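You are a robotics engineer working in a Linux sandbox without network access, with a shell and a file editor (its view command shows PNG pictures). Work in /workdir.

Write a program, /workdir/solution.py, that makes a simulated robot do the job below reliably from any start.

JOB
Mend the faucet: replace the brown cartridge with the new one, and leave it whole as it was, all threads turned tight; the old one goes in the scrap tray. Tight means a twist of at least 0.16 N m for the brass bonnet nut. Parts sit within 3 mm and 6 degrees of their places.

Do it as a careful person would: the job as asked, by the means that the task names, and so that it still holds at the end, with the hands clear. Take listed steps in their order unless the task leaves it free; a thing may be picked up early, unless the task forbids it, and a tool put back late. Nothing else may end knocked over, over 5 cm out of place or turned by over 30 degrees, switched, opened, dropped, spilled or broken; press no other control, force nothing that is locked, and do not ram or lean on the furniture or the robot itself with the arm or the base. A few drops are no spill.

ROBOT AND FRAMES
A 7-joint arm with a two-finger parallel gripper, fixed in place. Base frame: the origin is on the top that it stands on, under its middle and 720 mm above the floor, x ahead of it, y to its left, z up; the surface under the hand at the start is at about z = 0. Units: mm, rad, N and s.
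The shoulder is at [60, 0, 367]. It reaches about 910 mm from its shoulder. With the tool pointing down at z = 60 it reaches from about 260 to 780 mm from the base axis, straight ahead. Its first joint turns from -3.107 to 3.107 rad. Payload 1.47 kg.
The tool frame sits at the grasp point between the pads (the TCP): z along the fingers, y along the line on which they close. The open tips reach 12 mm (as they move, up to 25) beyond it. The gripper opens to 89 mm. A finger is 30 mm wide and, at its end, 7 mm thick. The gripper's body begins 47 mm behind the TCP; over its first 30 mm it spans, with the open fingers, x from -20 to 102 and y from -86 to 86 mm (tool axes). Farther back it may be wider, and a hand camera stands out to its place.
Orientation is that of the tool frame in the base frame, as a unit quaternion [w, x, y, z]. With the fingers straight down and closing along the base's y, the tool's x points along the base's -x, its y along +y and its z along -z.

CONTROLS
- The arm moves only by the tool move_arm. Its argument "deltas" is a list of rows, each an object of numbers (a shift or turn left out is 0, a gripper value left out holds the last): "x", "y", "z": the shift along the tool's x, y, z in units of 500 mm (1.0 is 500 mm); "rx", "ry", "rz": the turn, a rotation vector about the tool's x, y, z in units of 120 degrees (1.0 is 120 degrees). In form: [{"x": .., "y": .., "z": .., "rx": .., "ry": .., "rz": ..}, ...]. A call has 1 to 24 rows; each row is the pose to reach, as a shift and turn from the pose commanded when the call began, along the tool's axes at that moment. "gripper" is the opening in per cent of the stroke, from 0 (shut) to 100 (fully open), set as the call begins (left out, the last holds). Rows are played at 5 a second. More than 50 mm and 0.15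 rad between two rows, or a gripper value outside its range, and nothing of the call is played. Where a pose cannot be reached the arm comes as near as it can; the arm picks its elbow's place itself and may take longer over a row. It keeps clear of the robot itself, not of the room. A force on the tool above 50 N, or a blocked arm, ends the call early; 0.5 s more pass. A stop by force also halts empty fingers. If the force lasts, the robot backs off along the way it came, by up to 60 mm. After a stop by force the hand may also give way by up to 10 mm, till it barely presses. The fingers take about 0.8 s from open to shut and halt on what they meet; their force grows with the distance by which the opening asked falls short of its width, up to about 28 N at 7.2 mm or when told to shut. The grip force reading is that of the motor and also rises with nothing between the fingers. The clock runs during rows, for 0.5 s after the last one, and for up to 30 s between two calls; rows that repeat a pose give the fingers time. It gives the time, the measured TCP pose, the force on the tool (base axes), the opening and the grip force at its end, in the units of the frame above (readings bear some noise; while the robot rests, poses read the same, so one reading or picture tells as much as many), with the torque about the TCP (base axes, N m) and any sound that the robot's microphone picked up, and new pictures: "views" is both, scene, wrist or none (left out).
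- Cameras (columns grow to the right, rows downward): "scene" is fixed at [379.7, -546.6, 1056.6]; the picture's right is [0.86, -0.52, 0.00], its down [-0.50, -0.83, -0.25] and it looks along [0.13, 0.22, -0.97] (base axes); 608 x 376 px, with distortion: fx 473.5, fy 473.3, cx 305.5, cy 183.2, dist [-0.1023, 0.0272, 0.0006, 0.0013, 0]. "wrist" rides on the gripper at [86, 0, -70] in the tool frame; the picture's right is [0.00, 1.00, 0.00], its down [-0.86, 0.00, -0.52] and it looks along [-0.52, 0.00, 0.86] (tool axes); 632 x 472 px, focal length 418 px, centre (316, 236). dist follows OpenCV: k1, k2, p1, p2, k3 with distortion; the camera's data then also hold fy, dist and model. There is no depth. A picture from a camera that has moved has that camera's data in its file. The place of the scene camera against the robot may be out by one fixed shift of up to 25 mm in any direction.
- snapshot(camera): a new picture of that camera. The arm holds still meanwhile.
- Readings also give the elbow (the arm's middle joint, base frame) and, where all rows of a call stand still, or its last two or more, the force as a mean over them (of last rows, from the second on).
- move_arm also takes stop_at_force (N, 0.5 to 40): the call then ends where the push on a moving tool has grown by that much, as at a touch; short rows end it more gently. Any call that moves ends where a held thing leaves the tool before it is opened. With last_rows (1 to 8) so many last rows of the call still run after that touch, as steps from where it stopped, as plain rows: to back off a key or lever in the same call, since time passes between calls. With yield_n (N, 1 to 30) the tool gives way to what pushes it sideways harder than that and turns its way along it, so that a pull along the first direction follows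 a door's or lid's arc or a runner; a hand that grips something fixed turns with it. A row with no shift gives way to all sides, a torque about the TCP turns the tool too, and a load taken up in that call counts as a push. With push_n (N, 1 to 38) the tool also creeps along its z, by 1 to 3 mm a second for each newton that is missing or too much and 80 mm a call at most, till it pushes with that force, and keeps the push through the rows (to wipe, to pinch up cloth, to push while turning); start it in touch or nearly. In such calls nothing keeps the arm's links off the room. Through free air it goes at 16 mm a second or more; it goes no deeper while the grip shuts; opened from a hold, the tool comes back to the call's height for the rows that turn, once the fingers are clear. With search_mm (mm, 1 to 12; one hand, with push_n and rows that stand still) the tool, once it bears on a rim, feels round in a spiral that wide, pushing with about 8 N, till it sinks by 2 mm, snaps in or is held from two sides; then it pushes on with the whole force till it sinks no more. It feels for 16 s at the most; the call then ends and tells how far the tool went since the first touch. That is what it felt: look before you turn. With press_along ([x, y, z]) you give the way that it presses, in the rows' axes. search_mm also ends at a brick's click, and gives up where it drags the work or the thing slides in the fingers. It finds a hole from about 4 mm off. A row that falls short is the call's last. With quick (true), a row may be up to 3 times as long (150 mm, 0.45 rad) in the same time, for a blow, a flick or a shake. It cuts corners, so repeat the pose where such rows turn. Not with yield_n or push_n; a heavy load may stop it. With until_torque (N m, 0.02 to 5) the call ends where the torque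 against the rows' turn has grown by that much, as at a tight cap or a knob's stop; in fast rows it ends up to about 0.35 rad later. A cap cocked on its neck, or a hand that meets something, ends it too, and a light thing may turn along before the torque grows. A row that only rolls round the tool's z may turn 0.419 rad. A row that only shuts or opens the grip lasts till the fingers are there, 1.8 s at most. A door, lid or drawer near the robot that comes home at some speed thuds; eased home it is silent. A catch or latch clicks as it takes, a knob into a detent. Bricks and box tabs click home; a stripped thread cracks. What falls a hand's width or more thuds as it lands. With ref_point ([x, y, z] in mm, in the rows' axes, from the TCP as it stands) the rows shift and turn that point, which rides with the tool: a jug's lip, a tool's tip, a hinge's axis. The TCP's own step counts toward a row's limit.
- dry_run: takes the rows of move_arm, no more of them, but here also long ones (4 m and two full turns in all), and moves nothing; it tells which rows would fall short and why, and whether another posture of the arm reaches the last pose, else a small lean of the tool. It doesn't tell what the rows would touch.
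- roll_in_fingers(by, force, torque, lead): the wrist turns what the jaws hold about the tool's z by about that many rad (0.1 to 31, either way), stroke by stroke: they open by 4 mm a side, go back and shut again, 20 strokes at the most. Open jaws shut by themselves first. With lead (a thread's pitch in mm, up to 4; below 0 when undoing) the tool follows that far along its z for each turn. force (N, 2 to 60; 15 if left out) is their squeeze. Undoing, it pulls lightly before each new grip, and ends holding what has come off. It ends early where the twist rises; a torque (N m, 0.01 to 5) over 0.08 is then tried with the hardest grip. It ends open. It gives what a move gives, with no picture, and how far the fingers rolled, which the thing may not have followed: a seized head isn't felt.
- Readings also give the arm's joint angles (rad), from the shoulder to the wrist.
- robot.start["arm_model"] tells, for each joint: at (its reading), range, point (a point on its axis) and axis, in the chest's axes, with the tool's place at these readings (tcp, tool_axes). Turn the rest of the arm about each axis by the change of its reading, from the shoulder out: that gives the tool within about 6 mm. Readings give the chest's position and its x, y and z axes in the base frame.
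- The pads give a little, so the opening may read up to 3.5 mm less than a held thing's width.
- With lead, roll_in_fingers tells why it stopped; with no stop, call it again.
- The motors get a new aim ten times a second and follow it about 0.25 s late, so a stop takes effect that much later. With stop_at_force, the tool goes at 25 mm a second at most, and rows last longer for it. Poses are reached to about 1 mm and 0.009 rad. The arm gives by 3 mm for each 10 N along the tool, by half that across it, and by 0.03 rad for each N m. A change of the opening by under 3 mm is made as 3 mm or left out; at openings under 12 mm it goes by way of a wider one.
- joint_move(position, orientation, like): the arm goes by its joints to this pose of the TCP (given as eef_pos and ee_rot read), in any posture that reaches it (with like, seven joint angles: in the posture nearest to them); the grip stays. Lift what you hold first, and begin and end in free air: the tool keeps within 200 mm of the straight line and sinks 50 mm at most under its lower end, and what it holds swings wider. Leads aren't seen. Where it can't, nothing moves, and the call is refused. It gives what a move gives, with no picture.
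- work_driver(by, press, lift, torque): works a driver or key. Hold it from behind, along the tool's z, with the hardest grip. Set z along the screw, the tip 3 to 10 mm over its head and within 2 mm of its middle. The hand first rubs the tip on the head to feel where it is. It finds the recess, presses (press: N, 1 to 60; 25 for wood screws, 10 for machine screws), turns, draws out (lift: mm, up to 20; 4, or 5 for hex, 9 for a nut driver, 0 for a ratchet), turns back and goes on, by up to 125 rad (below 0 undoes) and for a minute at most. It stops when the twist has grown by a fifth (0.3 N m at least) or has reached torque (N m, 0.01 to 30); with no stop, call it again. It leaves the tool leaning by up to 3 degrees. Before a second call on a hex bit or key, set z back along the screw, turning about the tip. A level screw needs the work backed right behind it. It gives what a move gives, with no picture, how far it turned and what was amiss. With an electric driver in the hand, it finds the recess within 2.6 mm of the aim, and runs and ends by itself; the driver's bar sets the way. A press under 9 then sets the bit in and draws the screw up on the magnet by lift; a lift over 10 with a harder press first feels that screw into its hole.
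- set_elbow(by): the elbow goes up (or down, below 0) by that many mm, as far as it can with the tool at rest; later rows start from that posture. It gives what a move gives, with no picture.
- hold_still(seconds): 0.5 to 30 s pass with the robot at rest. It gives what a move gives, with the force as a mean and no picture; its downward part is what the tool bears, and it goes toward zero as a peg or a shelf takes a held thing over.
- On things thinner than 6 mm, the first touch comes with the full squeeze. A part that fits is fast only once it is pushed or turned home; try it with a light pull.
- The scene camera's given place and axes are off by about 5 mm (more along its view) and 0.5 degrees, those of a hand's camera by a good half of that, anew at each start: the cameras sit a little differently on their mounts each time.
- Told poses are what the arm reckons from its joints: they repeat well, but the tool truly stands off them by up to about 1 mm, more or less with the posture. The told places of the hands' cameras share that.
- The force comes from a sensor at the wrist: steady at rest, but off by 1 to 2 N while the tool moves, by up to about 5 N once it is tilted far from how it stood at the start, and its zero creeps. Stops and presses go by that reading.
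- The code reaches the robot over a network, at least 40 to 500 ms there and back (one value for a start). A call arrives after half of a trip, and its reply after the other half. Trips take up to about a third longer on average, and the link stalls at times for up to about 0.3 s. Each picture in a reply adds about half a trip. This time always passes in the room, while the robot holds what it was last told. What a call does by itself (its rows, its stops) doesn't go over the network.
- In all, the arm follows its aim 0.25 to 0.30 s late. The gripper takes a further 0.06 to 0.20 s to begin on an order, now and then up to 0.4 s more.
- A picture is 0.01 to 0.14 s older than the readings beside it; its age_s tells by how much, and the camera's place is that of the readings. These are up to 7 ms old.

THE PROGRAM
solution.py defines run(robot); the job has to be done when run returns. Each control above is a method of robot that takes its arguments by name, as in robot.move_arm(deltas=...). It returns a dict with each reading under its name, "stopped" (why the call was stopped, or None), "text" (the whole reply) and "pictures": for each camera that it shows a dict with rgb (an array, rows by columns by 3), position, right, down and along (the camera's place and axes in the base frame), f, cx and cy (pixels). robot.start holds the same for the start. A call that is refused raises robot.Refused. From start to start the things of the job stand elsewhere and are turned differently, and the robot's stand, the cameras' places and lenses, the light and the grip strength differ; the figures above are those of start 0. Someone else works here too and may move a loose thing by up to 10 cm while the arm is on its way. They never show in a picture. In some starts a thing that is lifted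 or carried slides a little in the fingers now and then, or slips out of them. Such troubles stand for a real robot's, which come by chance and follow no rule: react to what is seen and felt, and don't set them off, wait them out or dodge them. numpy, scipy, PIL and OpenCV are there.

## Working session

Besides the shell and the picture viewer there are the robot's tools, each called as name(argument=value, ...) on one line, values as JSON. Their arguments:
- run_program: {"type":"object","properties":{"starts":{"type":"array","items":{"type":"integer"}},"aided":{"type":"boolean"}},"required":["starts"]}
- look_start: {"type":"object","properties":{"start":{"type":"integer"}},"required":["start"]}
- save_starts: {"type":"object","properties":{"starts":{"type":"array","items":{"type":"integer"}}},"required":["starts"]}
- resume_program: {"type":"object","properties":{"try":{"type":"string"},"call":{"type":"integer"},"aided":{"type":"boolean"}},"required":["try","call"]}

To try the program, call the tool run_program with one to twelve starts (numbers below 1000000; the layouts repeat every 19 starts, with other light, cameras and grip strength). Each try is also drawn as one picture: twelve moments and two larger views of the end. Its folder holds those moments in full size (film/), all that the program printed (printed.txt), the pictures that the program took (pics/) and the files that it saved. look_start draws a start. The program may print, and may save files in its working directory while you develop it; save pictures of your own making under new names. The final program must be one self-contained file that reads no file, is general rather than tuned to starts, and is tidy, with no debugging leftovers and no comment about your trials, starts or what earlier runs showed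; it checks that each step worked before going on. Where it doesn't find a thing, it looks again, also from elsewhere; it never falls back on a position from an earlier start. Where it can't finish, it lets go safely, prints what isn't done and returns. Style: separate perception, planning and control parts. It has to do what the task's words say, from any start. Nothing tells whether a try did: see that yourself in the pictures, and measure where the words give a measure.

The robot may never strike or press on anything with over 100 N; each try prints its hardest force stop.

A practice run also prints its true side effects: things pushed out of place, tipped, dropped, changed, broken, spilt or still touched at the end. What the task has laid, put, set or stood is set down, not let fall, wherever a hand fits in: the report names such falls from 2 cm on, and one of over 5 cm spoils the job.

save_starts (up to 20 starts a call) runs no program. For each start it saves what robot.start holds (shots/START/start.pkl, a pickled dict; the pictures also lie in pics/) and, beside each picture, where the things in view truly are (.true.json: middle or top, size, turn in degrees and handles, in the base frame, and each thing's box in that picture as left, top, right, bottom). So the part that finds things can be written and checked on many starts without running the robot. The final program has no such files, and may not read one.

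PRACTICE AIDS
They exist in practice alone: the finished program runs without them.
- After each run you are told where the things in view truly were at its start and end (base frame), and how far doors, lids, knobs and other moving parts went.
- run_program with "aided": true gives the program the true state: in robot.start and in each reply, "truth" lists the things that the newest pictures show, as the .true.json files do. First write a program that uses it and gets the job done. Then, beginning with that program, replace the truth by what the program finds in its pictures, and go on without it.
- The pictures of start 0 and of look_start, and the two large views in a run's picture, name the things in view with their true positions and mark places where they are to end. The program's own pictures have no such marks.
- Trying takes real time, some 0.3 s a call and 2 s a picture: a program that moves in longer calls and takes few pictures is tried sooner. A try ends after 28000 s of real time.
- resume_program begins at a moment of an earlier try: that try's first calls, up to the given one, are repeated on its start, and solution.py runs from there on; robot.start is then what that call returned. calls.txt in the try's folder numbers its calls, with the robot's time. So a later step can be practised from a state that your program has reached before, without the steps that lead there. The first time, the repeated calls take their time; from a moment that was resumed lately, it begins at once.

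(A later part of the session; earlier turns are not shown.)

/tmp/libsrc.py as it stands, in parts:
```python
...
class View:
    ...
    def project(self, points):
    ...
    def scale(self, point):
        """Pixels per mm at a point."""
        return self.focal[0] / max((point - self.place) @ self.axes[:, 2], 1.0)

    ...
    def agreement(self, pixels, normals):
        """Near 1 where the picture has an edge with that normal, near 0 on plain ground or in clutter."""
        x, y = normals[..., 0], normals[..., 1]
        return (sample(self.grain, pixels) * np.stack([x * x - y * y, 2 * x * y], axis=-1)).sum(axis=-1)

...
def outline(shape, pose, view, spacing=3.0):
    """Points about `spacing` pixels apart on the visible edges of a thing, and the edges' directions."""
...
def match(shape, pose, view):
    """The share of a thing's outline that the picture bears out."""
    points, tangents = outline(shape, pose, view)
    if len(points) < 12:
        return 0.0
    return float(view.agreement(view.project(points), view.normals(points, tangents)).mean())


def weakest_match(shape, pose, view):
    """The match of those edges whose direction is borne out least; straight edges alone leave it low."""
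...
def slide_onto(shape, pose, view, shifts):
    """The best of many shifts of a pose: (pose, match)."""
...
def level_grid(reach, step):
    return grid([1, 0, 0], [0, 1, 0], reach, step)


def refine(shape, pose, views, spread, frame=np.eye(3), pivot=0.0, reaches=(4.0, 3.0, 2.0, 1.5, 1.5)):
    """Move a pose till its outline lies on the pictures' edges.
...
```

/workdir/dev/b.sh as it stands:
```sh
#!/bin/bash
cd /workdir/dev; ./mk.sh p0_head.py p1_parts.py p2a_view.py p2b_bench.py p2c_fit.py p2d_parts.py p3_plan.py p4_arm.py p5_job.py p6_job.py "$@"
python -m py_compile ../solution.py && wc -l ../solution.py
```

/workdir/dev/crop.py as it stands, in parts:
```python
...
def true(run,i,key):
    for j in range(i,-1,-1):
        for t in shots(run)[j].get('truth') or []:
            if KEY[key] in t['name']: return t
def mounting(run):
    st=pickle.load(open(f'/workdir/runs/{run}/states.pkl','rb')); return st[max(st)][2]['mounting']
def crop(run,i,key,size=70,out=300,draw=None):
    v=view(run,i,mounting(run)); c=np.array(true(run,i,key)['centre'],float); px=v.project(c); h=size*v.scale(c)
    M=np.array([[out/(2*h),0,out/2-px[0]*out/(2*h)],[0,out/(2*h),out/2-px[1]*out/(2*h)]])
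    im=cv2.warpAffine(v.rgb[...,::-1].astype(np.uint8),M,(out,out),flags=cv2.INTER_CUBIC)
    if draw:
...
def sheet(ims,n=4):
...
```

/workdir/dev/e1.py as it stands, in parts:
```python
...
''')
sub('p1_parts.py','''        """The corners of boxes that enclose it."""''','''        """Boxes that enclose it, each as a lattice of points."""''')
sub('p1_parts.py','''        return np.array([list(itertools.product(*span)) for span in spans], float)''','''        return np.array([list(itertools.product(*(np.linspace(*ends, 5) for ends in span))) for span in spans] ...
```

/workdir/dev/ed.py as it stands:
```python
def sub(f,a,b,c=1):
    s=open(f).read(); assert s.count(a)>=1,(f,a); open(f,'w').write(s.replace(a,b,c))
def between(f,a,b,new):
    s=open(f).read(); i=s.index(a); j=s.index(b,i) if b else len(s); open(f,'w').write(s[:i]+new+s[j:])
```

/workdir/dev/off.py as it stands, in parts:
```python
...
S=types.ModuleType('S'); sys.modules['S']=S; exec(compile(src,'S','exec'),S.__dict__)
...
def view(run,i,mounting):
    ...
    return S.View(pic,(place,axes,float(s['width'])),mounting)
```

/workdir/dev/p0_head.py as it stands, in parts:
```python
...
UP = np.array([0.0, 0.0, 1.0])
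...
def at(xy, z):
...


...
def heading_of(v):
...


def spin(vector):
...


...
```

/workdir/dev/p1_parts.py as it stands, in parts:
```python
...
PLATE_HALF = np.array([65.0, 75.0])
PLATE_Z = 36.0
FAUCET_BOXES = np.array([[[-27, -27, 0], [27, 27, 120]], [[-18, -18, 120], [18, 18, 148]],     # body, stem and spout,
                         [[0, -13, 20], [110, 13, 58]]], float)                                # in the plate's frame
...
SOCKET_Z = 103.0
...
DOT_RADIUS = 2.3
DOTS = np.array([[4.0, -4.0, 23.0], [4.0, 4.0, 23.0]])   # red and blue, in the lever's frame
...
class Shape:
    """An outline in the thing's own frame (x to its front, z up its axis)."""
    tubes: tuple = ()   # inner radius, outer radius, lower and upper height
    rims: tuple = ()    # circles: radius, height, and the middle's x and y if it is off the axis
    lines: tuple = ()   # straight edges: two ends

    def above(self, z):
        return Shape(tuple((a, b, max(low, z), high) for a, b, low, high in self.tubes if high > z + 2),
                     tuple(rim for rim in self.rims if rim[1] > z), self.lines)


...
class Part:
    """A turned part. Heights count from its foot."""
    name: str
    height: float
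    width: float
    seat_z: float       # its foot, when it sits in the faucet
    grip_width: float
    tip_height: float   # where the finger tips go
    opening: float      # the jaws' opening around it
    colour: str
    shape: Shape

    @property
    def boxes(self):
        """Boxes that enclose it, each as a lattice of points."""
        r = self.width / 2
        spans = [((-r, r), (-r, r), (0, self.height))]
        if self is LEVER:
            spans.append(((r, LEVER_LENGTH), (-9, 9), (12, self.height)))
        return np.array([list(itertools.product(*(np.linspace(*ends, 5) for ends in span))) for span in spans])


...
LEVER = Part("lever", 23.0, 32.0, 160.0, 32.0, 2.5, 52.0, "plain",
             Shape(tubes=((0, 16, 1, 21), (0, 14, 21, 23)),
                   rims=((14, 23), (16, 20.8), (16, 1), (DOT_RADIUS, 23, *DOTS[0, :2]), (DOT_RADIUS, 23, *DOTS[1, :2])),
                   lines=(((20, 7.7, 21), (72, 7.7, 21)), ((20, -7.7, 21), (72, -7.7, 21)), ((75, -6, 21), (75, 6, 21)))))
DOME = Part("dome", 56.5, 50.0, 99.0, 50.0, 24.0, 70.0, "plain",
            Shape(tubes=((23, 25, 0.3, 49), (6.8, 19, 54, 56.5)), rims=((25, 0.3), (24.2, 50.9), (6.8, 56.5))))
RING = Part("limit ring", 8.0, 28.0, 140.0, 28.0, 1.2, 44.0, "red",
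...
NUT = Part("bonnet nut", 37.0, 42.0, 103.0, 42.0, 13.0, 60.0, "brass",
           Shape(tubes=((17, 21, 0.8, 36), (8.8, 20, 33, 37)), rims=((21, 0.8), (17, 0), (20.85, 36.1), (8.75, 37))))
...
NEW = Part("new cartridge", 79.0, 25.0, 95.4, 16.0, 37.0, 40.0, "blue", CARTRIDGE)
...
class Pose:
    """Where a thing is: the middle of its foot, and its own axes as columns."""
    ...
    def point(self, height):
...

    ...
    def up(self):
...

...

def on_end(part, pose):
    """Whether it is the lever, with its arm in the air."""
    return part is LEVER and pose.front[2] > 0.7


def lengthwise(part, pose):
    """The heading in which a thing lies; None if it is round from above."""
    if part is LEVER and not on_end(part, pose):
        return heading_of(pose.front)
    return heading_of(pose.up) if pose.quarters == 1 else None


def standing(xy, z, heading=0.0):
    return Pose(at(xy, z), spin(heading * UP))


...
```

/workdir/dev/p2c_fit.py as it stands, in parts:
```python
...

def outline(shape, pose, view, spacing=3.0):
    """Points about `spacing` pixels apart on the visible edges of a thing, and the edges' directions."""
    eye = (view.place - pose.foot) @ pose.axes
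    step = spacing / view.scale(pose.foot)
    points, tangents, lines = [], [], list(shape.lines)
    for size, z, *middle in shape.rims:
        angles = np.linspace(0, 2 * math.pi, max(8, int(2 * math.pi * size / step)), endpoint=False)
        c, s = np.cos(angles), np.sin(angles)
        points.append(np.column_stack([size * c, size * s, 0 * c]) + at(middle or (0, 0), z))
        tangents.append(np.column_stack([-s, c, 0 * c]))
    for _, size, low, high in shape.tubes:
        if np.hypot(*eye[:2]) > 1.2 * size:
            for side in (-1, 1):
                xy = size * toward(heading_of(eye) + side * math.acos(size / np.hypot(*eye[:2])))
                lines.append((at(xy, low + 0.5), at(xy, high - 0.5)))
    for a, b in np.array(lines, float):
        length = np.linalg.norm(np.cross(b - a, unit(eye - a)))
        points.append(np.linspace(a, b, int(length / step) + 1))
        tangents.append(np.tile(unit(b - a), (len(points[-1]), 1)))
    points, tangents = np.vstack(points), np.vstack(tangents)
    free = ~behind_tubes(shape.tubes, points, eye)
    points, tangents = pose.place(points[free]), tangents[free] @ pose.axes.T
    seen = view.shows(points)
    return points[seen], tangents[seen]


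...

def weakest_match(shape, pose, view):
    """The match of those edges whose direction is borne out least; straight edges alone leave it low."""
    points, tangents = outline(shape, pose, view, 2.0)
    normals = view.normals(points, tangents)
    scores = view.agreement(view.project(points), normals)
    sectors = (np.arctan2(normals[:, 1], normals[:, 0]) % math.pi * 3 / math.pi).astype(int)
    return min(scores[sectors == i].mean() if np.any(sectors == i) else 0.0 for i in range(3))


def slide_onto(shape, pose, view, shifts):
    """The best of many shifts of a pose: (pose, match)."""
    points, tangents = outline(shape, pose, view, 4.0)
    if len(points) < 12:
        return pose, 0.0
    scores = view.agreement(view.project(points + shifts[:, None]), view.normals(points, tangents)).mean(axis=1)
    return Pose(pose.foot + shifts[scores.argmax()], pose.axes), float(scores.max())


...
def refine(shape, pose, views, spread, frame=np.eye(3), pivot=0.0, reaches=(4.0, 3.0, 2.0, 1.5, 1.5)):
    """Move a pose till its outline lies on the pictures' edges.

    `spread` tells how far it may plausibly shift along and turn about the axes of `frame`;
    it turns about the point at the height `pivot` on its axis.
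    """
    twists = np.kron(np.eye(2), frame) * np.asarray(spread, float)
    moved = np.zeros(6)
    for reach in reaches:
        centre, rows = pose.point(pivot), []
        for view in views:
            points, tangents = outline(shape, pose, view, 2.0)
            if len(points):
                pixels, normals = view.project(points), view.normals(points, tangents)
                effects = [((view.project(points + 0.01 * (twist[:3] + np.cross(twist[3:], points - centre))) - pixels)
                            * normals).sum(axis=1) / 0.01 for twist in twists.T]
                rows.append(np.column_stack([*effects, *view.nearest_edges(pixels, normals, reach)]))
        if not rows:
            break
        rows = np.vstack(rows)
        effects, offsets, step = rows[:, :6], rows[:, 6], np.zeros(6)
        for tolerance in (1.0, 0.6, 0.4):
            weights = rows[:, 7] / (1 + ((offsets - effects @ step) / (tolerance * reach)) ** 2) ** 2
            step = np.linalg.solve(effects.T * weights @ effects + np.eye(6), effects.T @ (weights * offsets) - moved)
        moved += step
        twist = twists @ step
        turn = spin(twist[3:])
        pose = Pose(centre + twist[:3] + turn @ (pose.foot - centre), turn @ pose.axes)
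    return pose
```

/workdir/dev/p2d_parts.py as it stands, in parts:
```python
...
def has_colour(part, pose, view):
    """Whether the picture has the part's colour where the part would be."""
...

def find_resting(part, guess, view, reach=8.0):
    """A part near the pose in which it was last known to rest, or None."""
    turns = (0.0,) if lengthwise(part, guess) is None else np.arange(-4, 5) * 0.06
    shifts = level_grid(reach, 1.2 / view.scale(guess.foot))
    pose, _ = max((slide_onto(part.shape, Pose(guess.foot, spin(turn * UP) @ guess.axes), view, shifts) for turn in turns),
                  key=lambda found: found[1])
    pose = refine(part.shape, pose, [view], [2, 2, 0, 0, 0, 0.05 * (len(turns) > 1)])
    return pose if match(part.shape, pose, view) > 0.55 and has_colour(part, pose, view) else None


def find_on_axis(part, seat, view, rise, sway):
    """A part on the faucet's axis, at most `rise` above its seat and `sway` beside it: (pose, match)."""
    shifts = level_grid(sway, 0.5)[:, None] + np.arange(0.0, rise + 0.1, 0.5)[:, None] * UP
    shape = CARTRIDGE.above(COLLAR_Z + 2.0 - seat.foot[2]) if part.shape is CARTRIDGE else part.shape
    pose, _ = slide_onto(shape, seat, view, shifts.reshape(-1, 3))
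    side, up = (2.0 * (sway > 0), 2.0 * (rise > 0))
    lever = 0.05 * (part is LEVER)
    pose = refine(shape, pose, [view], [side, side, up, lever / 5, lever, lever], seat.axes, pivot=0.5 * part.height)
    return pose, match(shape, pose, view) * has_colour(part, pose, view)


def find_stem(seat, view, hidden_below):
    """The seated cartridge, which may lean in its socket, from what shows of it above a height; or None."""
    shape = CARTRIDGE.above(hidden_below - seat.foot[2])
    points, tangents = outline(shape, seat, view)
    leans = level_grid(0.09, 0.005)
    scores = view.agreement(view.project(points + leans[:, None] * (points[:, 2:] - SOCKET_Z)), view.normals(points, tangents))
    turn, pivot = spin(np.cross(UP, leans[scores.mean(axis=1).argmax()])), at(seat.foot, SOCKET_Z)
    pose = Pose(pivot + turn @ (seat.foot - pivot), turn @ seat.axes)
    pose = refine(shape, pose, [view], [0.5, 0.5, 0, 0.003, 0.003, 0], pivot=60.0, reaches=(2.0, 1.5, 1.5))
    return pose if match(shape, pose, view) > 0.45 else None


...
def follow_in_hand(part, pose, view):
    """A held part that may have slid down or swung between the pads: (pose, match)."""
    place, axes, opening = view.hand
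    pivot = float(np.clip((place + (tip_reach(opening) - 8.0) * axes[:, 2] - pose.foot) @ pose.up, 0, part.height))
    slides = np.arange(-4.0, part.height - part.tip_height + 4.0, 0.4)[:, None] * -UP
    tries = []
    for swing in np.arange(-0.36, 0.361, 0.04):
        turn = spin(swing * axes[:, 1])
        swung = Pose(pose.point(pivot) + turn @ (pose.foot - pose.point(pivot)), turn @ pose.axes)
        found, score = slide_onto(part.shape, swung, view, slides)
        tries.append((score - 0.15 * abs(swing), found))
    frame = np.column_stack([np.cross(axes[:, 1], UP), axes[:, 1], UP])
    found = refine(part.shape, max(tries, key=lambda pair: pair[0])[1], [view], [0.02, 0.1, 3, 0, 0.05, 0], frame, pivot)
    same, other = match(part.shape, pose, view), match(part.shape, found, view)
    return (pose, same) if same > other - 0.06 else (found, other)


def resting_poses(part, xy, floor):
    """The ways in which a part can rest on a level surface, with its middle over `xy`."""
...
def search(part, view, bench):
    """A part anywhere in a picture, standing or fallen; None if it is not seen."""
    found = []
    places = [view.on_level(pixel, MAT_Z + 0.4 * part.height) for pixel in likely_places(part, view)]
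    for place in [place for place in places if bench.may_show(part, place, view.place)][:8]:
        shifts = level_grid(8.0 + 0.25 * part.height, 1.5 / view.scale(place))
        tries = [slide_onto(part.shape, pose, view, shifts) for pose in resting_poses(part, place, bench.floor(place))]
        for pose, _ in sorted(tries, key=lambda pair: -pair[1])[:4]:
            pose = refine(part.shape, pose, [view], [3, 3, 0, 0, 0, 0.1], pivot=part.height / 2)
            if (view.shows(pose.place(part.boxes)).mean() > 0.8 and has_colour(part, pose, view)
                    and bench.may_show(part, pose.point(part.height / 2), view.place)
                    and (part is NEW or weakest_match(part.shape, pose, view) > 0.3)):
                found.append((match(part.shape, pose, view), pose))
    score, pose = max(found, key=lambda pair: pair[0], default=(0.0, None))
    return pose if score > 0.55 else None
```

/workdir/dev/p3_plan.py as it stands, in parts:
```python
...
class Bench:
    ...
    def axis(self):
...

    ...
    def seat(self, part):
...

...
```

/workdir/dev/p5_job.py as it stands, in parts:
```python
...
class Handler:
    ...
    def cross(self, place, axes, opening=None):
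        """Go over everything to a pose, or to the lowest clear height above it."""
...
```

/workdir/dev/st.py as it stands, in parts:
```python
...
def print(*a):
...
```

View /tmp/m.png

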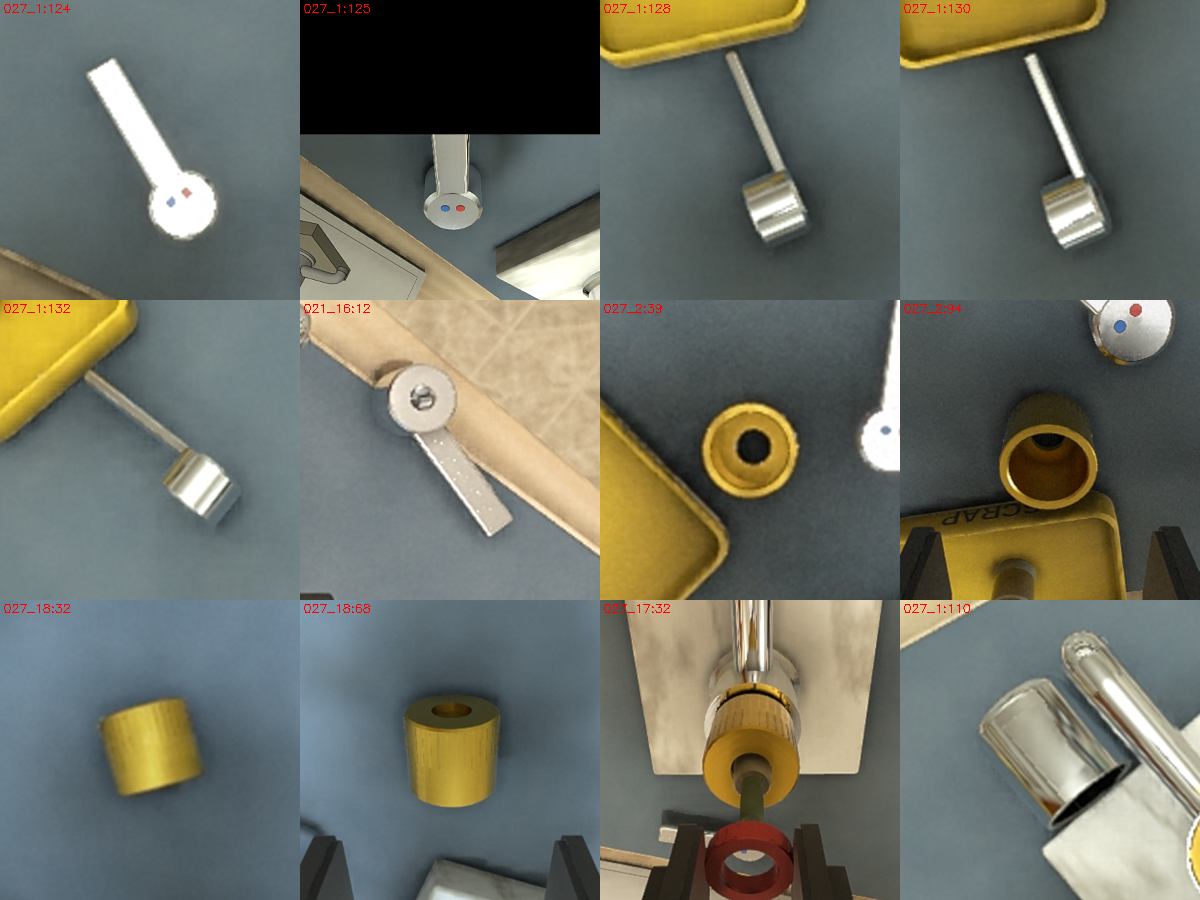

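```bash
cd /workdir/dev && cat > t40.py <<'E'
from crop import *
cases=[('lever','027_start1',124),('lever','027_start1',128),('lever','027_start1',130),('lever','027_start1',132),('lever','021_start16',12),('nut','027_start2',39),('nut','027_start2',94),('nut','027_start18',32),('nut','027_start18',68),('dome','027_start1',110)]
PP={'lever':S.LEVER,'nut':S.NUT,'dome':S.DOME}
ims=[]
for key,run,i in cases:
    part=PP[key]; v=view(run,i,mounting(run)); t=true(run,i,key); c=np.array(t['centre'],float)
    best={}
    for pose in S.resting_poses(part,c,12.0):
        if part is S.LEVER: pose=S.Pose(pose.foot-S.at(29.5*pose.front,0),pose.axes)
        p,s=S.slide_onto(part.shape,pose,v,S.level_grid(10,1.0))
        k=(pose.quarters, (pose.axes[2,1]>0) if part is S.LEVER and pose.quarters==1 else (pose.up[0]>0 if pose.quarters==1 else 0))
        if s>best.get(k,(0,))[0]: best[k]=(s,p)
    out=[]
    for k,(s,p) in best.items():
        p=S.refine(part.shape,p,[v],[3,3,0,0,0,0.1],pivot=part.height/2); m=S.match(part.shape,p,v); n=len(S.outline(part.shape,p,v)[0])
        out.append((m,n,k,p,S.weakest_match(part.shape,p,v)))
    print(key,run,i,t['tilt'],' | '.join(f'{k[0]},{int(k[1])} m{m:.2f} n{n} e{(m-.35)*n:.0f} w{w:.2f}' for m,n,k,p,w in out))
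    q=round(t['tilt']/90); p=max((o for o in out if o[2][0]==q),key=lambda o:o[0])[3]
    ims.append(crop(run,i,key,55,draw=(part.shape,p)))
sheet(ims)
E
python t40.py
```

```text
lever 027_start1 124 0 0,0 m0.83 n114 e55 w0.72 | 1,1 m0.42 n119 e8 w-0.23 | 2,0 m0.83 n75 e36 w0.60 | 1,0 m0.48 n135 e18 w-0.11
lever 027_start1 128 90 0,0 m0.41 n133 e7 w0.40 | 1,1 m0.62 n150 e40 w-0.23 | 2,0 m0.43 n92 e7 w0.24 | 1,0 m0.59 n150 e36 w-0.18
lever 027_start1 130 90 0,0 m0.41 n136 e8 w0.34 | 1,1 m0.50 n138 e21 w0.05 | 2,0 m0.46 n96 e11 w0.36 | 1,0 m0.45 n138 e13 w-0.23
lever 027_start1 132 90 0,0 m0.40 n135 e6 w0.25 | 1,1 m0.49 n119 e16 w0.13 | 2,0 m0.36 n95 e1 w0.14 | 1,0 m0.30 n147 e-8 w0.12
lever 021_start16 12 180 0,0 m0.50 n139 e21 w0.44 | 1,1 m0.31 n141 e-5 w0.16 | 2,0 m0.65 n99 e30 w0.45 | 1,0 m0.35 n119 e-0 w0.08
nut 027_start2 39 180 0,0 m0.94 n74 e44 w0.93 | 2,0 m0.91 n117 e65 w0.89 | 1,1 m0.52 n112 e19 w0.33 | 1,0 m0.47 n115 e14 w0.15
nut 027_start2 94 180 0,0 m0.69 n207 e70 w0.64 | 2,0 m0.87 n294 e152 w0.80 | 1,1 m0.42 n217 e15 w0.19 | 1,0 m0.36 n215 e3 w0.21
nut 027_start18 32 90 0,0 m0.55 n69 e14 w0.51 | 2,0 m0.46 n104 e12 w0.37 | 1,1 m0.74 n132 e52 w0.08 | 1,0 m0.74 n113 e44 w0.38
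nut 027_start18 68 90 0,0 m0.37 n217 e5 w0.32 | 2,0 m0.38 n309 e9 w0.36 | 1,1 m0.81 n214 e99 w0.81 | 1,0 m0.67 n312 e100 w0.54
dome 027_start1 110 90 0,0 m0.38 n96 e3 w0.26 | 2,0 m0.38 n82 e2 w0.10 | 1,1 m0.65 n116 e35 w0.12 | 1,0 m0.60 n113 e29 w0.24
```

View /tmp/m.png

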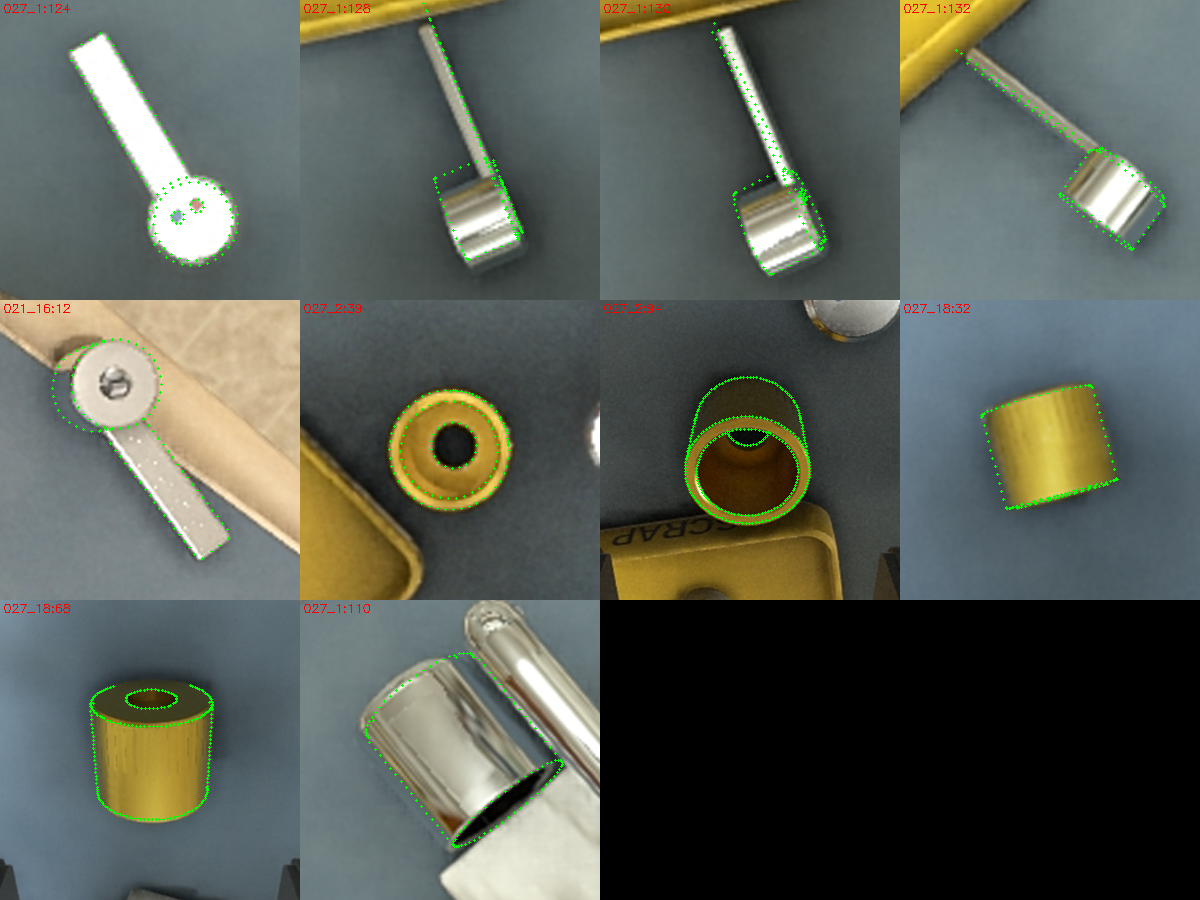

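```bash
cd /workdir/dev && mkdir -p old2 && cp p*.py old2/ && cat > /tmp/e.py <<'E'
from ed import *
f='p1_parts.py'
sub(f,"PLATE_Z = 36.0\n","PLATE_Z = 36.0          # where its bevelled edge shows\nPLATE_TOP_Z = 38.0\n")
sub(f,"    lines: tuple = ()   # straight edges: two ends\n","    lines: tuple = ()   # straight edges: two ends\n    bars: tuple = ()    # along x: from, to, half the width, lower and upper height\n")
sub(f,"if rim[1] > z), self.lines)","if rim[1] > z))")
between(f,'                   rims=((14, 23), (16, 20.8)','DOME = Part','''                   rims=((14, 23), (16, 20.8), (16, 1), (5.3, 0), *((DOT_RADIUS, z, x, y) for x, y, z in DOTS)),
                   lines=(((75, -6, 21), (75, 6, 21)),), bars=((20, 72, 7.7, 15.5, 21),)))
''')
sub(f,"rims=((25, 0.3), (24.2, 50.9), (6.8, 56.5))","rims=((25, 0.3), (23, 0), (24.2, 50.9), (6.8, 56.5))")
sub(f,'''    @property
    def front(self):''','''    def turned(self, vector, height):
        """The pose after a turn about the point at a height on its axis."""
        pivot, turn = self.point(height), spin(vector)
        return Pose(pivot + turn @ (self.foot - pivot), turn @ self.axes)

    @property
    def front(self):''')
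between(f,"def on_end(part, pose):","def standing(",'''def lengthwise(part, pose):
    """The heading in which a thing lies; None if it is round from above."""
    if pose.quarters == 1:
        return heading_of(pose.up)
    return heading_of(pose.front) if part is LEVER else None


''')
f='p2c_fit.py'
sub(f,"    for a, b in np.array(lines, float):",'''    for first, last, half, low, high in shape.bars:
        lines += [((first, y, z), (last, y, z)) for y in (-half, half) for z, faced in ((low, eye[2] < low), (high, eye[2] > high))
                  if faced or (eye[1] - y) * np.sign(y) > 0.2 * abs(eye[2] - z)]
    for a, b in np.array(lines, float):''')
between(f,"def weakest_match(","def slide_onto",'''def evidence(shape, pose, view):
    """How much of a picture a pose explains; unlike the match, this can be compared between different poses."""
    return (match(shape, pose, view) - GOOD_MATCH) * len(outline(shape, pose, view)[0])


def weakest_match(shape, pose, view):
    """The match of those edges whose direction is borne out least; edges of other things leave it low."""
    points, tangents = outline(shape, pose, view, 2.0)
    normals = view.normals(points, tangents)
    scores = view.agreement(view.project(points), normals)
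    if pose.quarters == 1:
        count, sectors = 2, np.abs(tangents @ pose.up) > 0.7
    else:
        count, sectors = 3, (np.arctan2(normals[:, 1], normals[:, 0]) % math.pi * 3 / math.pi).astype(int)
    return min(scores[sectors == i].mean() if np.any(sectors == i) else 0.0 for i in range(count))


''')
sub(f,"def outline(","GOOD_MATCH = 0.55\n\n\ndef outline(")
sub(f,'''        twist = twists @ step
        turn = spin(twist[3:])
        pose = Pose(centre + twist[:3] + turn @ (pose.foot - centre), turn @ pose.axes)
''','''        twist = twists @ step
        pose = Pose(pose.foot + twist[:3], pose.axes).turned(twist[3:], pivot)
''')
f='p2d_parts.py'
between(f,"def find_resting(","def find_on_axis",'''def settle(part, guess, view, reach):
    """The best fit among the poses that rest as a guessed one does."""
    turns = (0.0,) if lengthwise(part, guess) is None else np.arange(-4, 5) * 0.06
    shifts = level_grid(reach, 1.2 / view.scale(guess.foot))
    pose, _ = max((slide_onto(part.shape, guess.turned(turn * UP, 0.0), view, shifts) for turn in turns),
                  key=lambda found: found[1])
    return refine(part.shape, pose, [view], [2, 2, 0, 0, 0, 0.05 * (len(turns) > 1)])


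def find_resting(part, guess, view, either_way):
    """A part near the pose in which it is thought to rest, or None. With `either_way`, its ends may be swapped."""
    poses = [settle(part, guess, view, 8.0)]
    if either_way and part in (NUT, DOME, LEVER):
        about = UP if guess.quarters == 1 and part is not LEVER else guess.front
        poses.append(settle(part, guess.turned(math.pi * about, part.height / 2), view, 14.0))
    pose = max(poses, key=lambda pose: evidence(part.shape, pose, view))
    return pose if match(part.shape, pose, view) > GOOD_MATCH and has_colour(part, pose, view) else None


''')
sub(f,'''    turn, pivot = spin(np.cross(UP, leans[scores.mean(axis=1).argmax()])), at(seat.foot, SOCKET_Z)
    pose = Pose(pivot + turn @ (seat.foot - pivot), turn @ seat.axes)
''','''    pose = seat.turned(np.cross(UP, leans[scores.mean(axis=1).argmax()]), SOCKET_Z - seat.foot[2])
''')
sub(f,'''        turn = spin(swing * axes[:, 1])
        swung = Pose(pose.point(pivot) + turn @ (pose.foot - pose.point(pivot)), turn @ pose.axes)
        found, score = slide_onto(part.shape, swung, view, slides)
''','''        found, score = slide_onto(part.shape, pose.turned(swing * axes[:, 1], pivot), view, slides)
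''')
sub(f,'''                    and (part is NEW or weakest_match(part.shape, pose, view) > 0.3)):
                found.append((match(part.shape, pose, view), pose))
    score, pose = max(found, key=lambda pair: pair[0], default=(0.0, None))
    return pose if score > 0.55 else None
''','''                    and (part is NEW or weakest_match(part.shape, pose, view) > 0.3)):
                found.append((evidence(part.shape, pose, view), pose))
    score, pose = max(found, key=lambda pair: pair[0], default=(0.0, None))
    return pose if score > 0.0 else None
''')
E
python /tmp/e.py && sed -i 's/(m-.35)\*n/(m-.55)*n/' t40.py && python t40.py
```

```text
Traceback (most recent call last):
  File "/tmp/e.py", line 1, in <module>
    from ed import *
ModuleNotFoundError: No module named 'ed'
```

View /tmp/m.png

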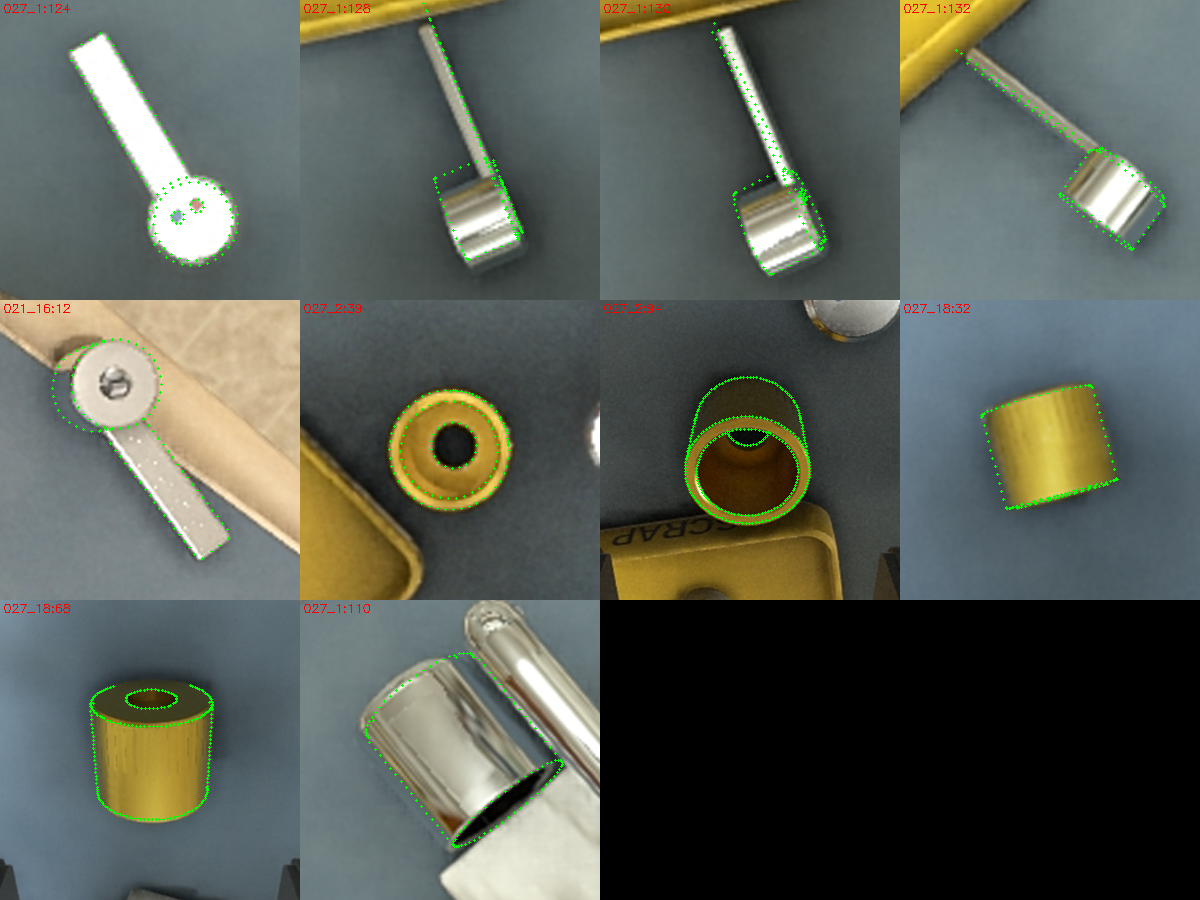

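```bash
cd /workdir/dev && grep -v '(23, 0)' /tmp/e.py > /tmp/e2.py && PYTHONPATH=. python /tmp/e2.py && sed -i 's/(m-.35)\*n/(m-.55)*n/' t40.py && python t40.py
```

```text
lever 027_start1 124 0 0,0 m0.83 n114 e32 w0.72 | 1,1 m0.43 n155 e-19 w0.06 | 2,0 m0.71 n86 e14 w0.43 | 1,0 m0.40 n147 e-22 w-0.01
lever 027_start1 128 90 0,0 m0.41 n133 e-19 w0.40 | 1,1 m0.52 n178 e-5 w0.37 | 2,0 m0.41 n103 e-15 w0.38 | 1,0 m0.50 n179 e-9 w-0.18
lever 027_start1 130 90 0,0 m0.41 n136 e-20 w0.34 | 1,1 m0.49 n156 e-9 w0.21 | 2,0 m0.41 n107 e-15 w0.35 | 1,0 m0.37 n156 e-29 w-0.19
lever 027_start1 132 90 0,0 m0.40 n135 e-21 w0.25 | 1,1 m0.41 n148 e-20 w0.43 | 2,0 m0.35 n108 e-22 w0.10 | 1,0 m0.32 n177 e-41 w0.28
lever 021_start16 12 180 0,0 m0.47 n157 e-12 w0.41 | 1,1 m0.27 n156 e-44 w0.17 | 2,0 m0.62 n127 e9 w0.38 | 1,0 m0.35 n148 e-30 w0.32
nut 027_start2 39 180 0,0 m0.94 n74 e29 w0.93 | 2,0 m0.91 n117 e42 w0.89 | 1,1 m0.52 n112 e-4 w0.51 | 1,0 m0.47 n115 e-9 w0.46
nut 027_start2 94 180 0,0 m0.69 n207 e29 w0.64 | 2,0 m0.87 n294 e93 w0.80 | 1,1 m0.42 n217 e-28 w0.29 | 1,0 m0.36 n215 e-40 w0.33
nut 027_start18 32 90 0,0 m0.55 n69 e-0 w0.51 | 2,0 m0.46 n104 e-9 w0.37 | 1,1 m0.74 n132 e26 w0.71 | 1,0 m0.74 n113 e21 w0.66
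nut 027_start18 68 90 0,0 m0.37 n217 e-38 w0.32 | 2,0 m0.38 n309 e-52 w0.36 | 1,1 m0.81 n214 e56 w0.79 | 1,0 m0.67 n312 e38 w0.62
dome 027_start1 110 90 0,0 m0.38 n96 e-16 w0.26 | 2,0 m0.38 n82 e-14 w0.10 | 1,1 m0.65 n116 e12 w0.56 | 1,0 m0.60 n113 e6 w0.53
```

```bash
cd /workdir/dev && cat > t41.py <<'E'
from crop import *
part=S.LEVER; ims=[]; run='027_start1'
idx=[128,130,132,133,134,135]
vs=[view(run,i,mounting(run)) for i in idx]
c=np.array([481,-324,25.])
best=(0,)
for pose in S.resting_poses(part,c,12.0):
    if pose.quarters!=1: continue
    pose=S.Pose(pose.foot-S.at(29.5*pose.front,0),pose.axes)
    p,s=S.slide_onto(part.shape,pose,vs[0],S.level_grid(5,1.0))
    s=sum(S.match(part.shape,p,v) for v in vs)
    if s>best[0]: best=(s,p)
p=S.refine(part.shape,best[1],vs,[3,3,0,.1,.1,0.1],pivot=11)
print(p.foot,p.axes,[round(S.match(part.shape,p,v),2) for v in vs])
sheet([crop(run,i,'lever',52,400,draw=(part.shape,p)) for i in idx],3)
E
python t41.py
```

```text
[ 456.13 -304.75   27.77] [[ 0.93  0.03 -0.37]
 [-0.37  0.01 -0.93]
 [-0.03  1.    0.02]] [0.6, 0.53, 0.52, 0.47, 0.48, 0.53]
```

View /tmp/m.png

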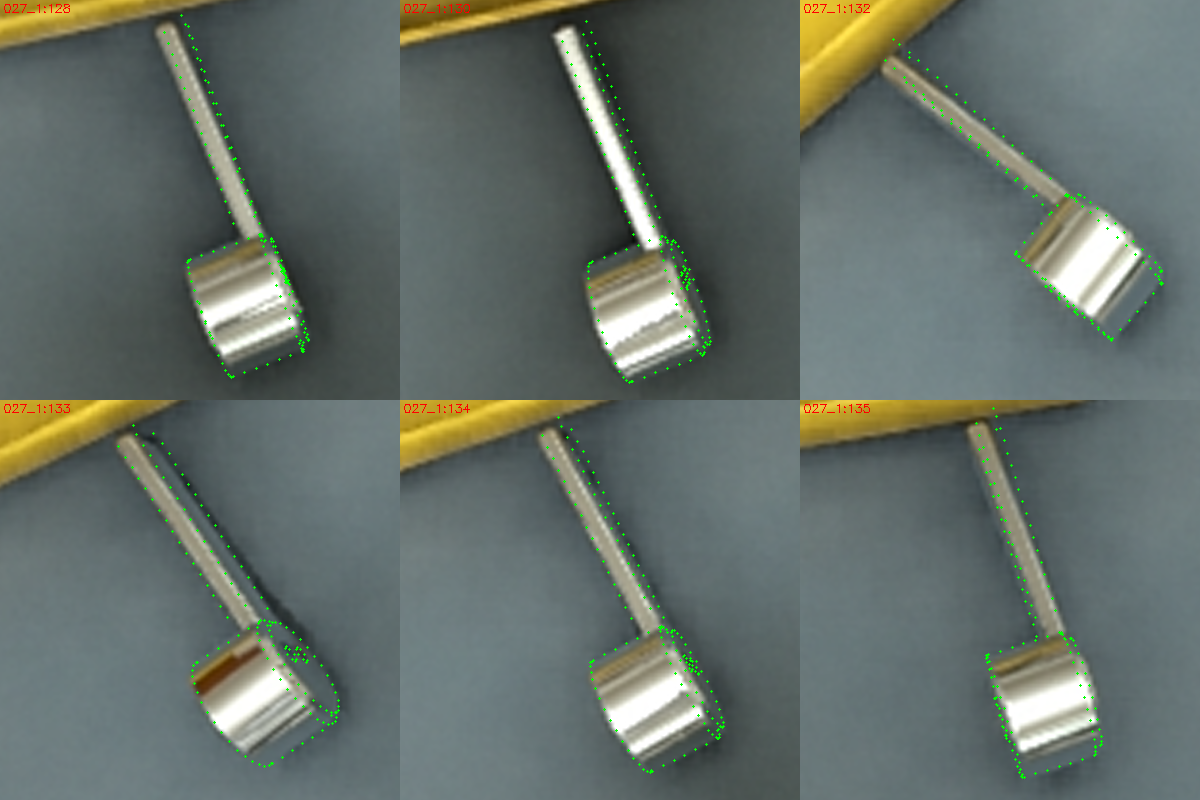

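```bash
cd /workdir/dev && cat > t42.py <<'E'
from crop import *
import dataclasses
part=S.LEVER; run='027_start1'
idx=[128,130,132,133,134,135,136,137]
vs=[view(run,i,mounting(run)) for i in idx]
res=[]
for yaw in (-18,-20):
  base=S.Pose(np.array([456.13,-304.75,28]),S.spin(np.radians(yaw)*S.UP)@S.spin([0,0.11,0])@S.spin([math.pi/2,0,0]))
  for low in (13,14,15,16):
    for th in (4,5,6):
        sh=dataclasses.replace(part.shape,bars=((20,72,7.7,low,low+th),),lines=())
        p,s=S.slide_onto(sh,base,vs[0],S.level_grid(4,.5))
        p=S.refine(sh,p,vs,[3,3,0,0,0,0.1],pivot=11)
        res.append((np.mean([S.match(sh,p,v) for v in vs]),low,th,sh,p))
res.sort(key=lambda r:-r[0])
for r in res[:5]: print(round(r[0],3),r[1:3],r[4].foot,math.degrees(S.heading_of(r[4].front)),[round(S.match(r[3],r[4],v),2) for v in vs])
sheet([crop(run,i,'lever',52,400,draw=res[0][3:]) for i in idx[:6]],3)
E
python t42.py
```

```text
0.551 (16, 5) [ 460.14 -306.32   28.  ] -19.40727776662103 [0.65, 0.54, 0.57, 0.41, 0.54, 0.54, 0.6, 0.56]
0.551 (16, 5) [ 460.13 -306.32   28.  ] -19.399677551939106 [0.65, 0.54, 0.57, 0.41, 0.54, 0.54, 0.6, 0.56]
0.545 (16, 4) [ 460.26 -306.3    28.  ] -20.015601184608478 [0.64, 0.54, 0.56, 0.41, 0.54, 0.53, 0.58, 0.55]
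0.545 (16, 4) [ 460.27 -306.3    28.  ] -20.0275482124461 [0.64, 0.54, 0.56, 0.41, 0.54, 0.53, 0.58, 0.55]
0.543 (16, 6) [ 460.21 -305.93   28.  ] -19.3360595289983 [0.64, 0.54, 0.55, 0.4, 0.54, 0.51, 0.65, 0.53]
```

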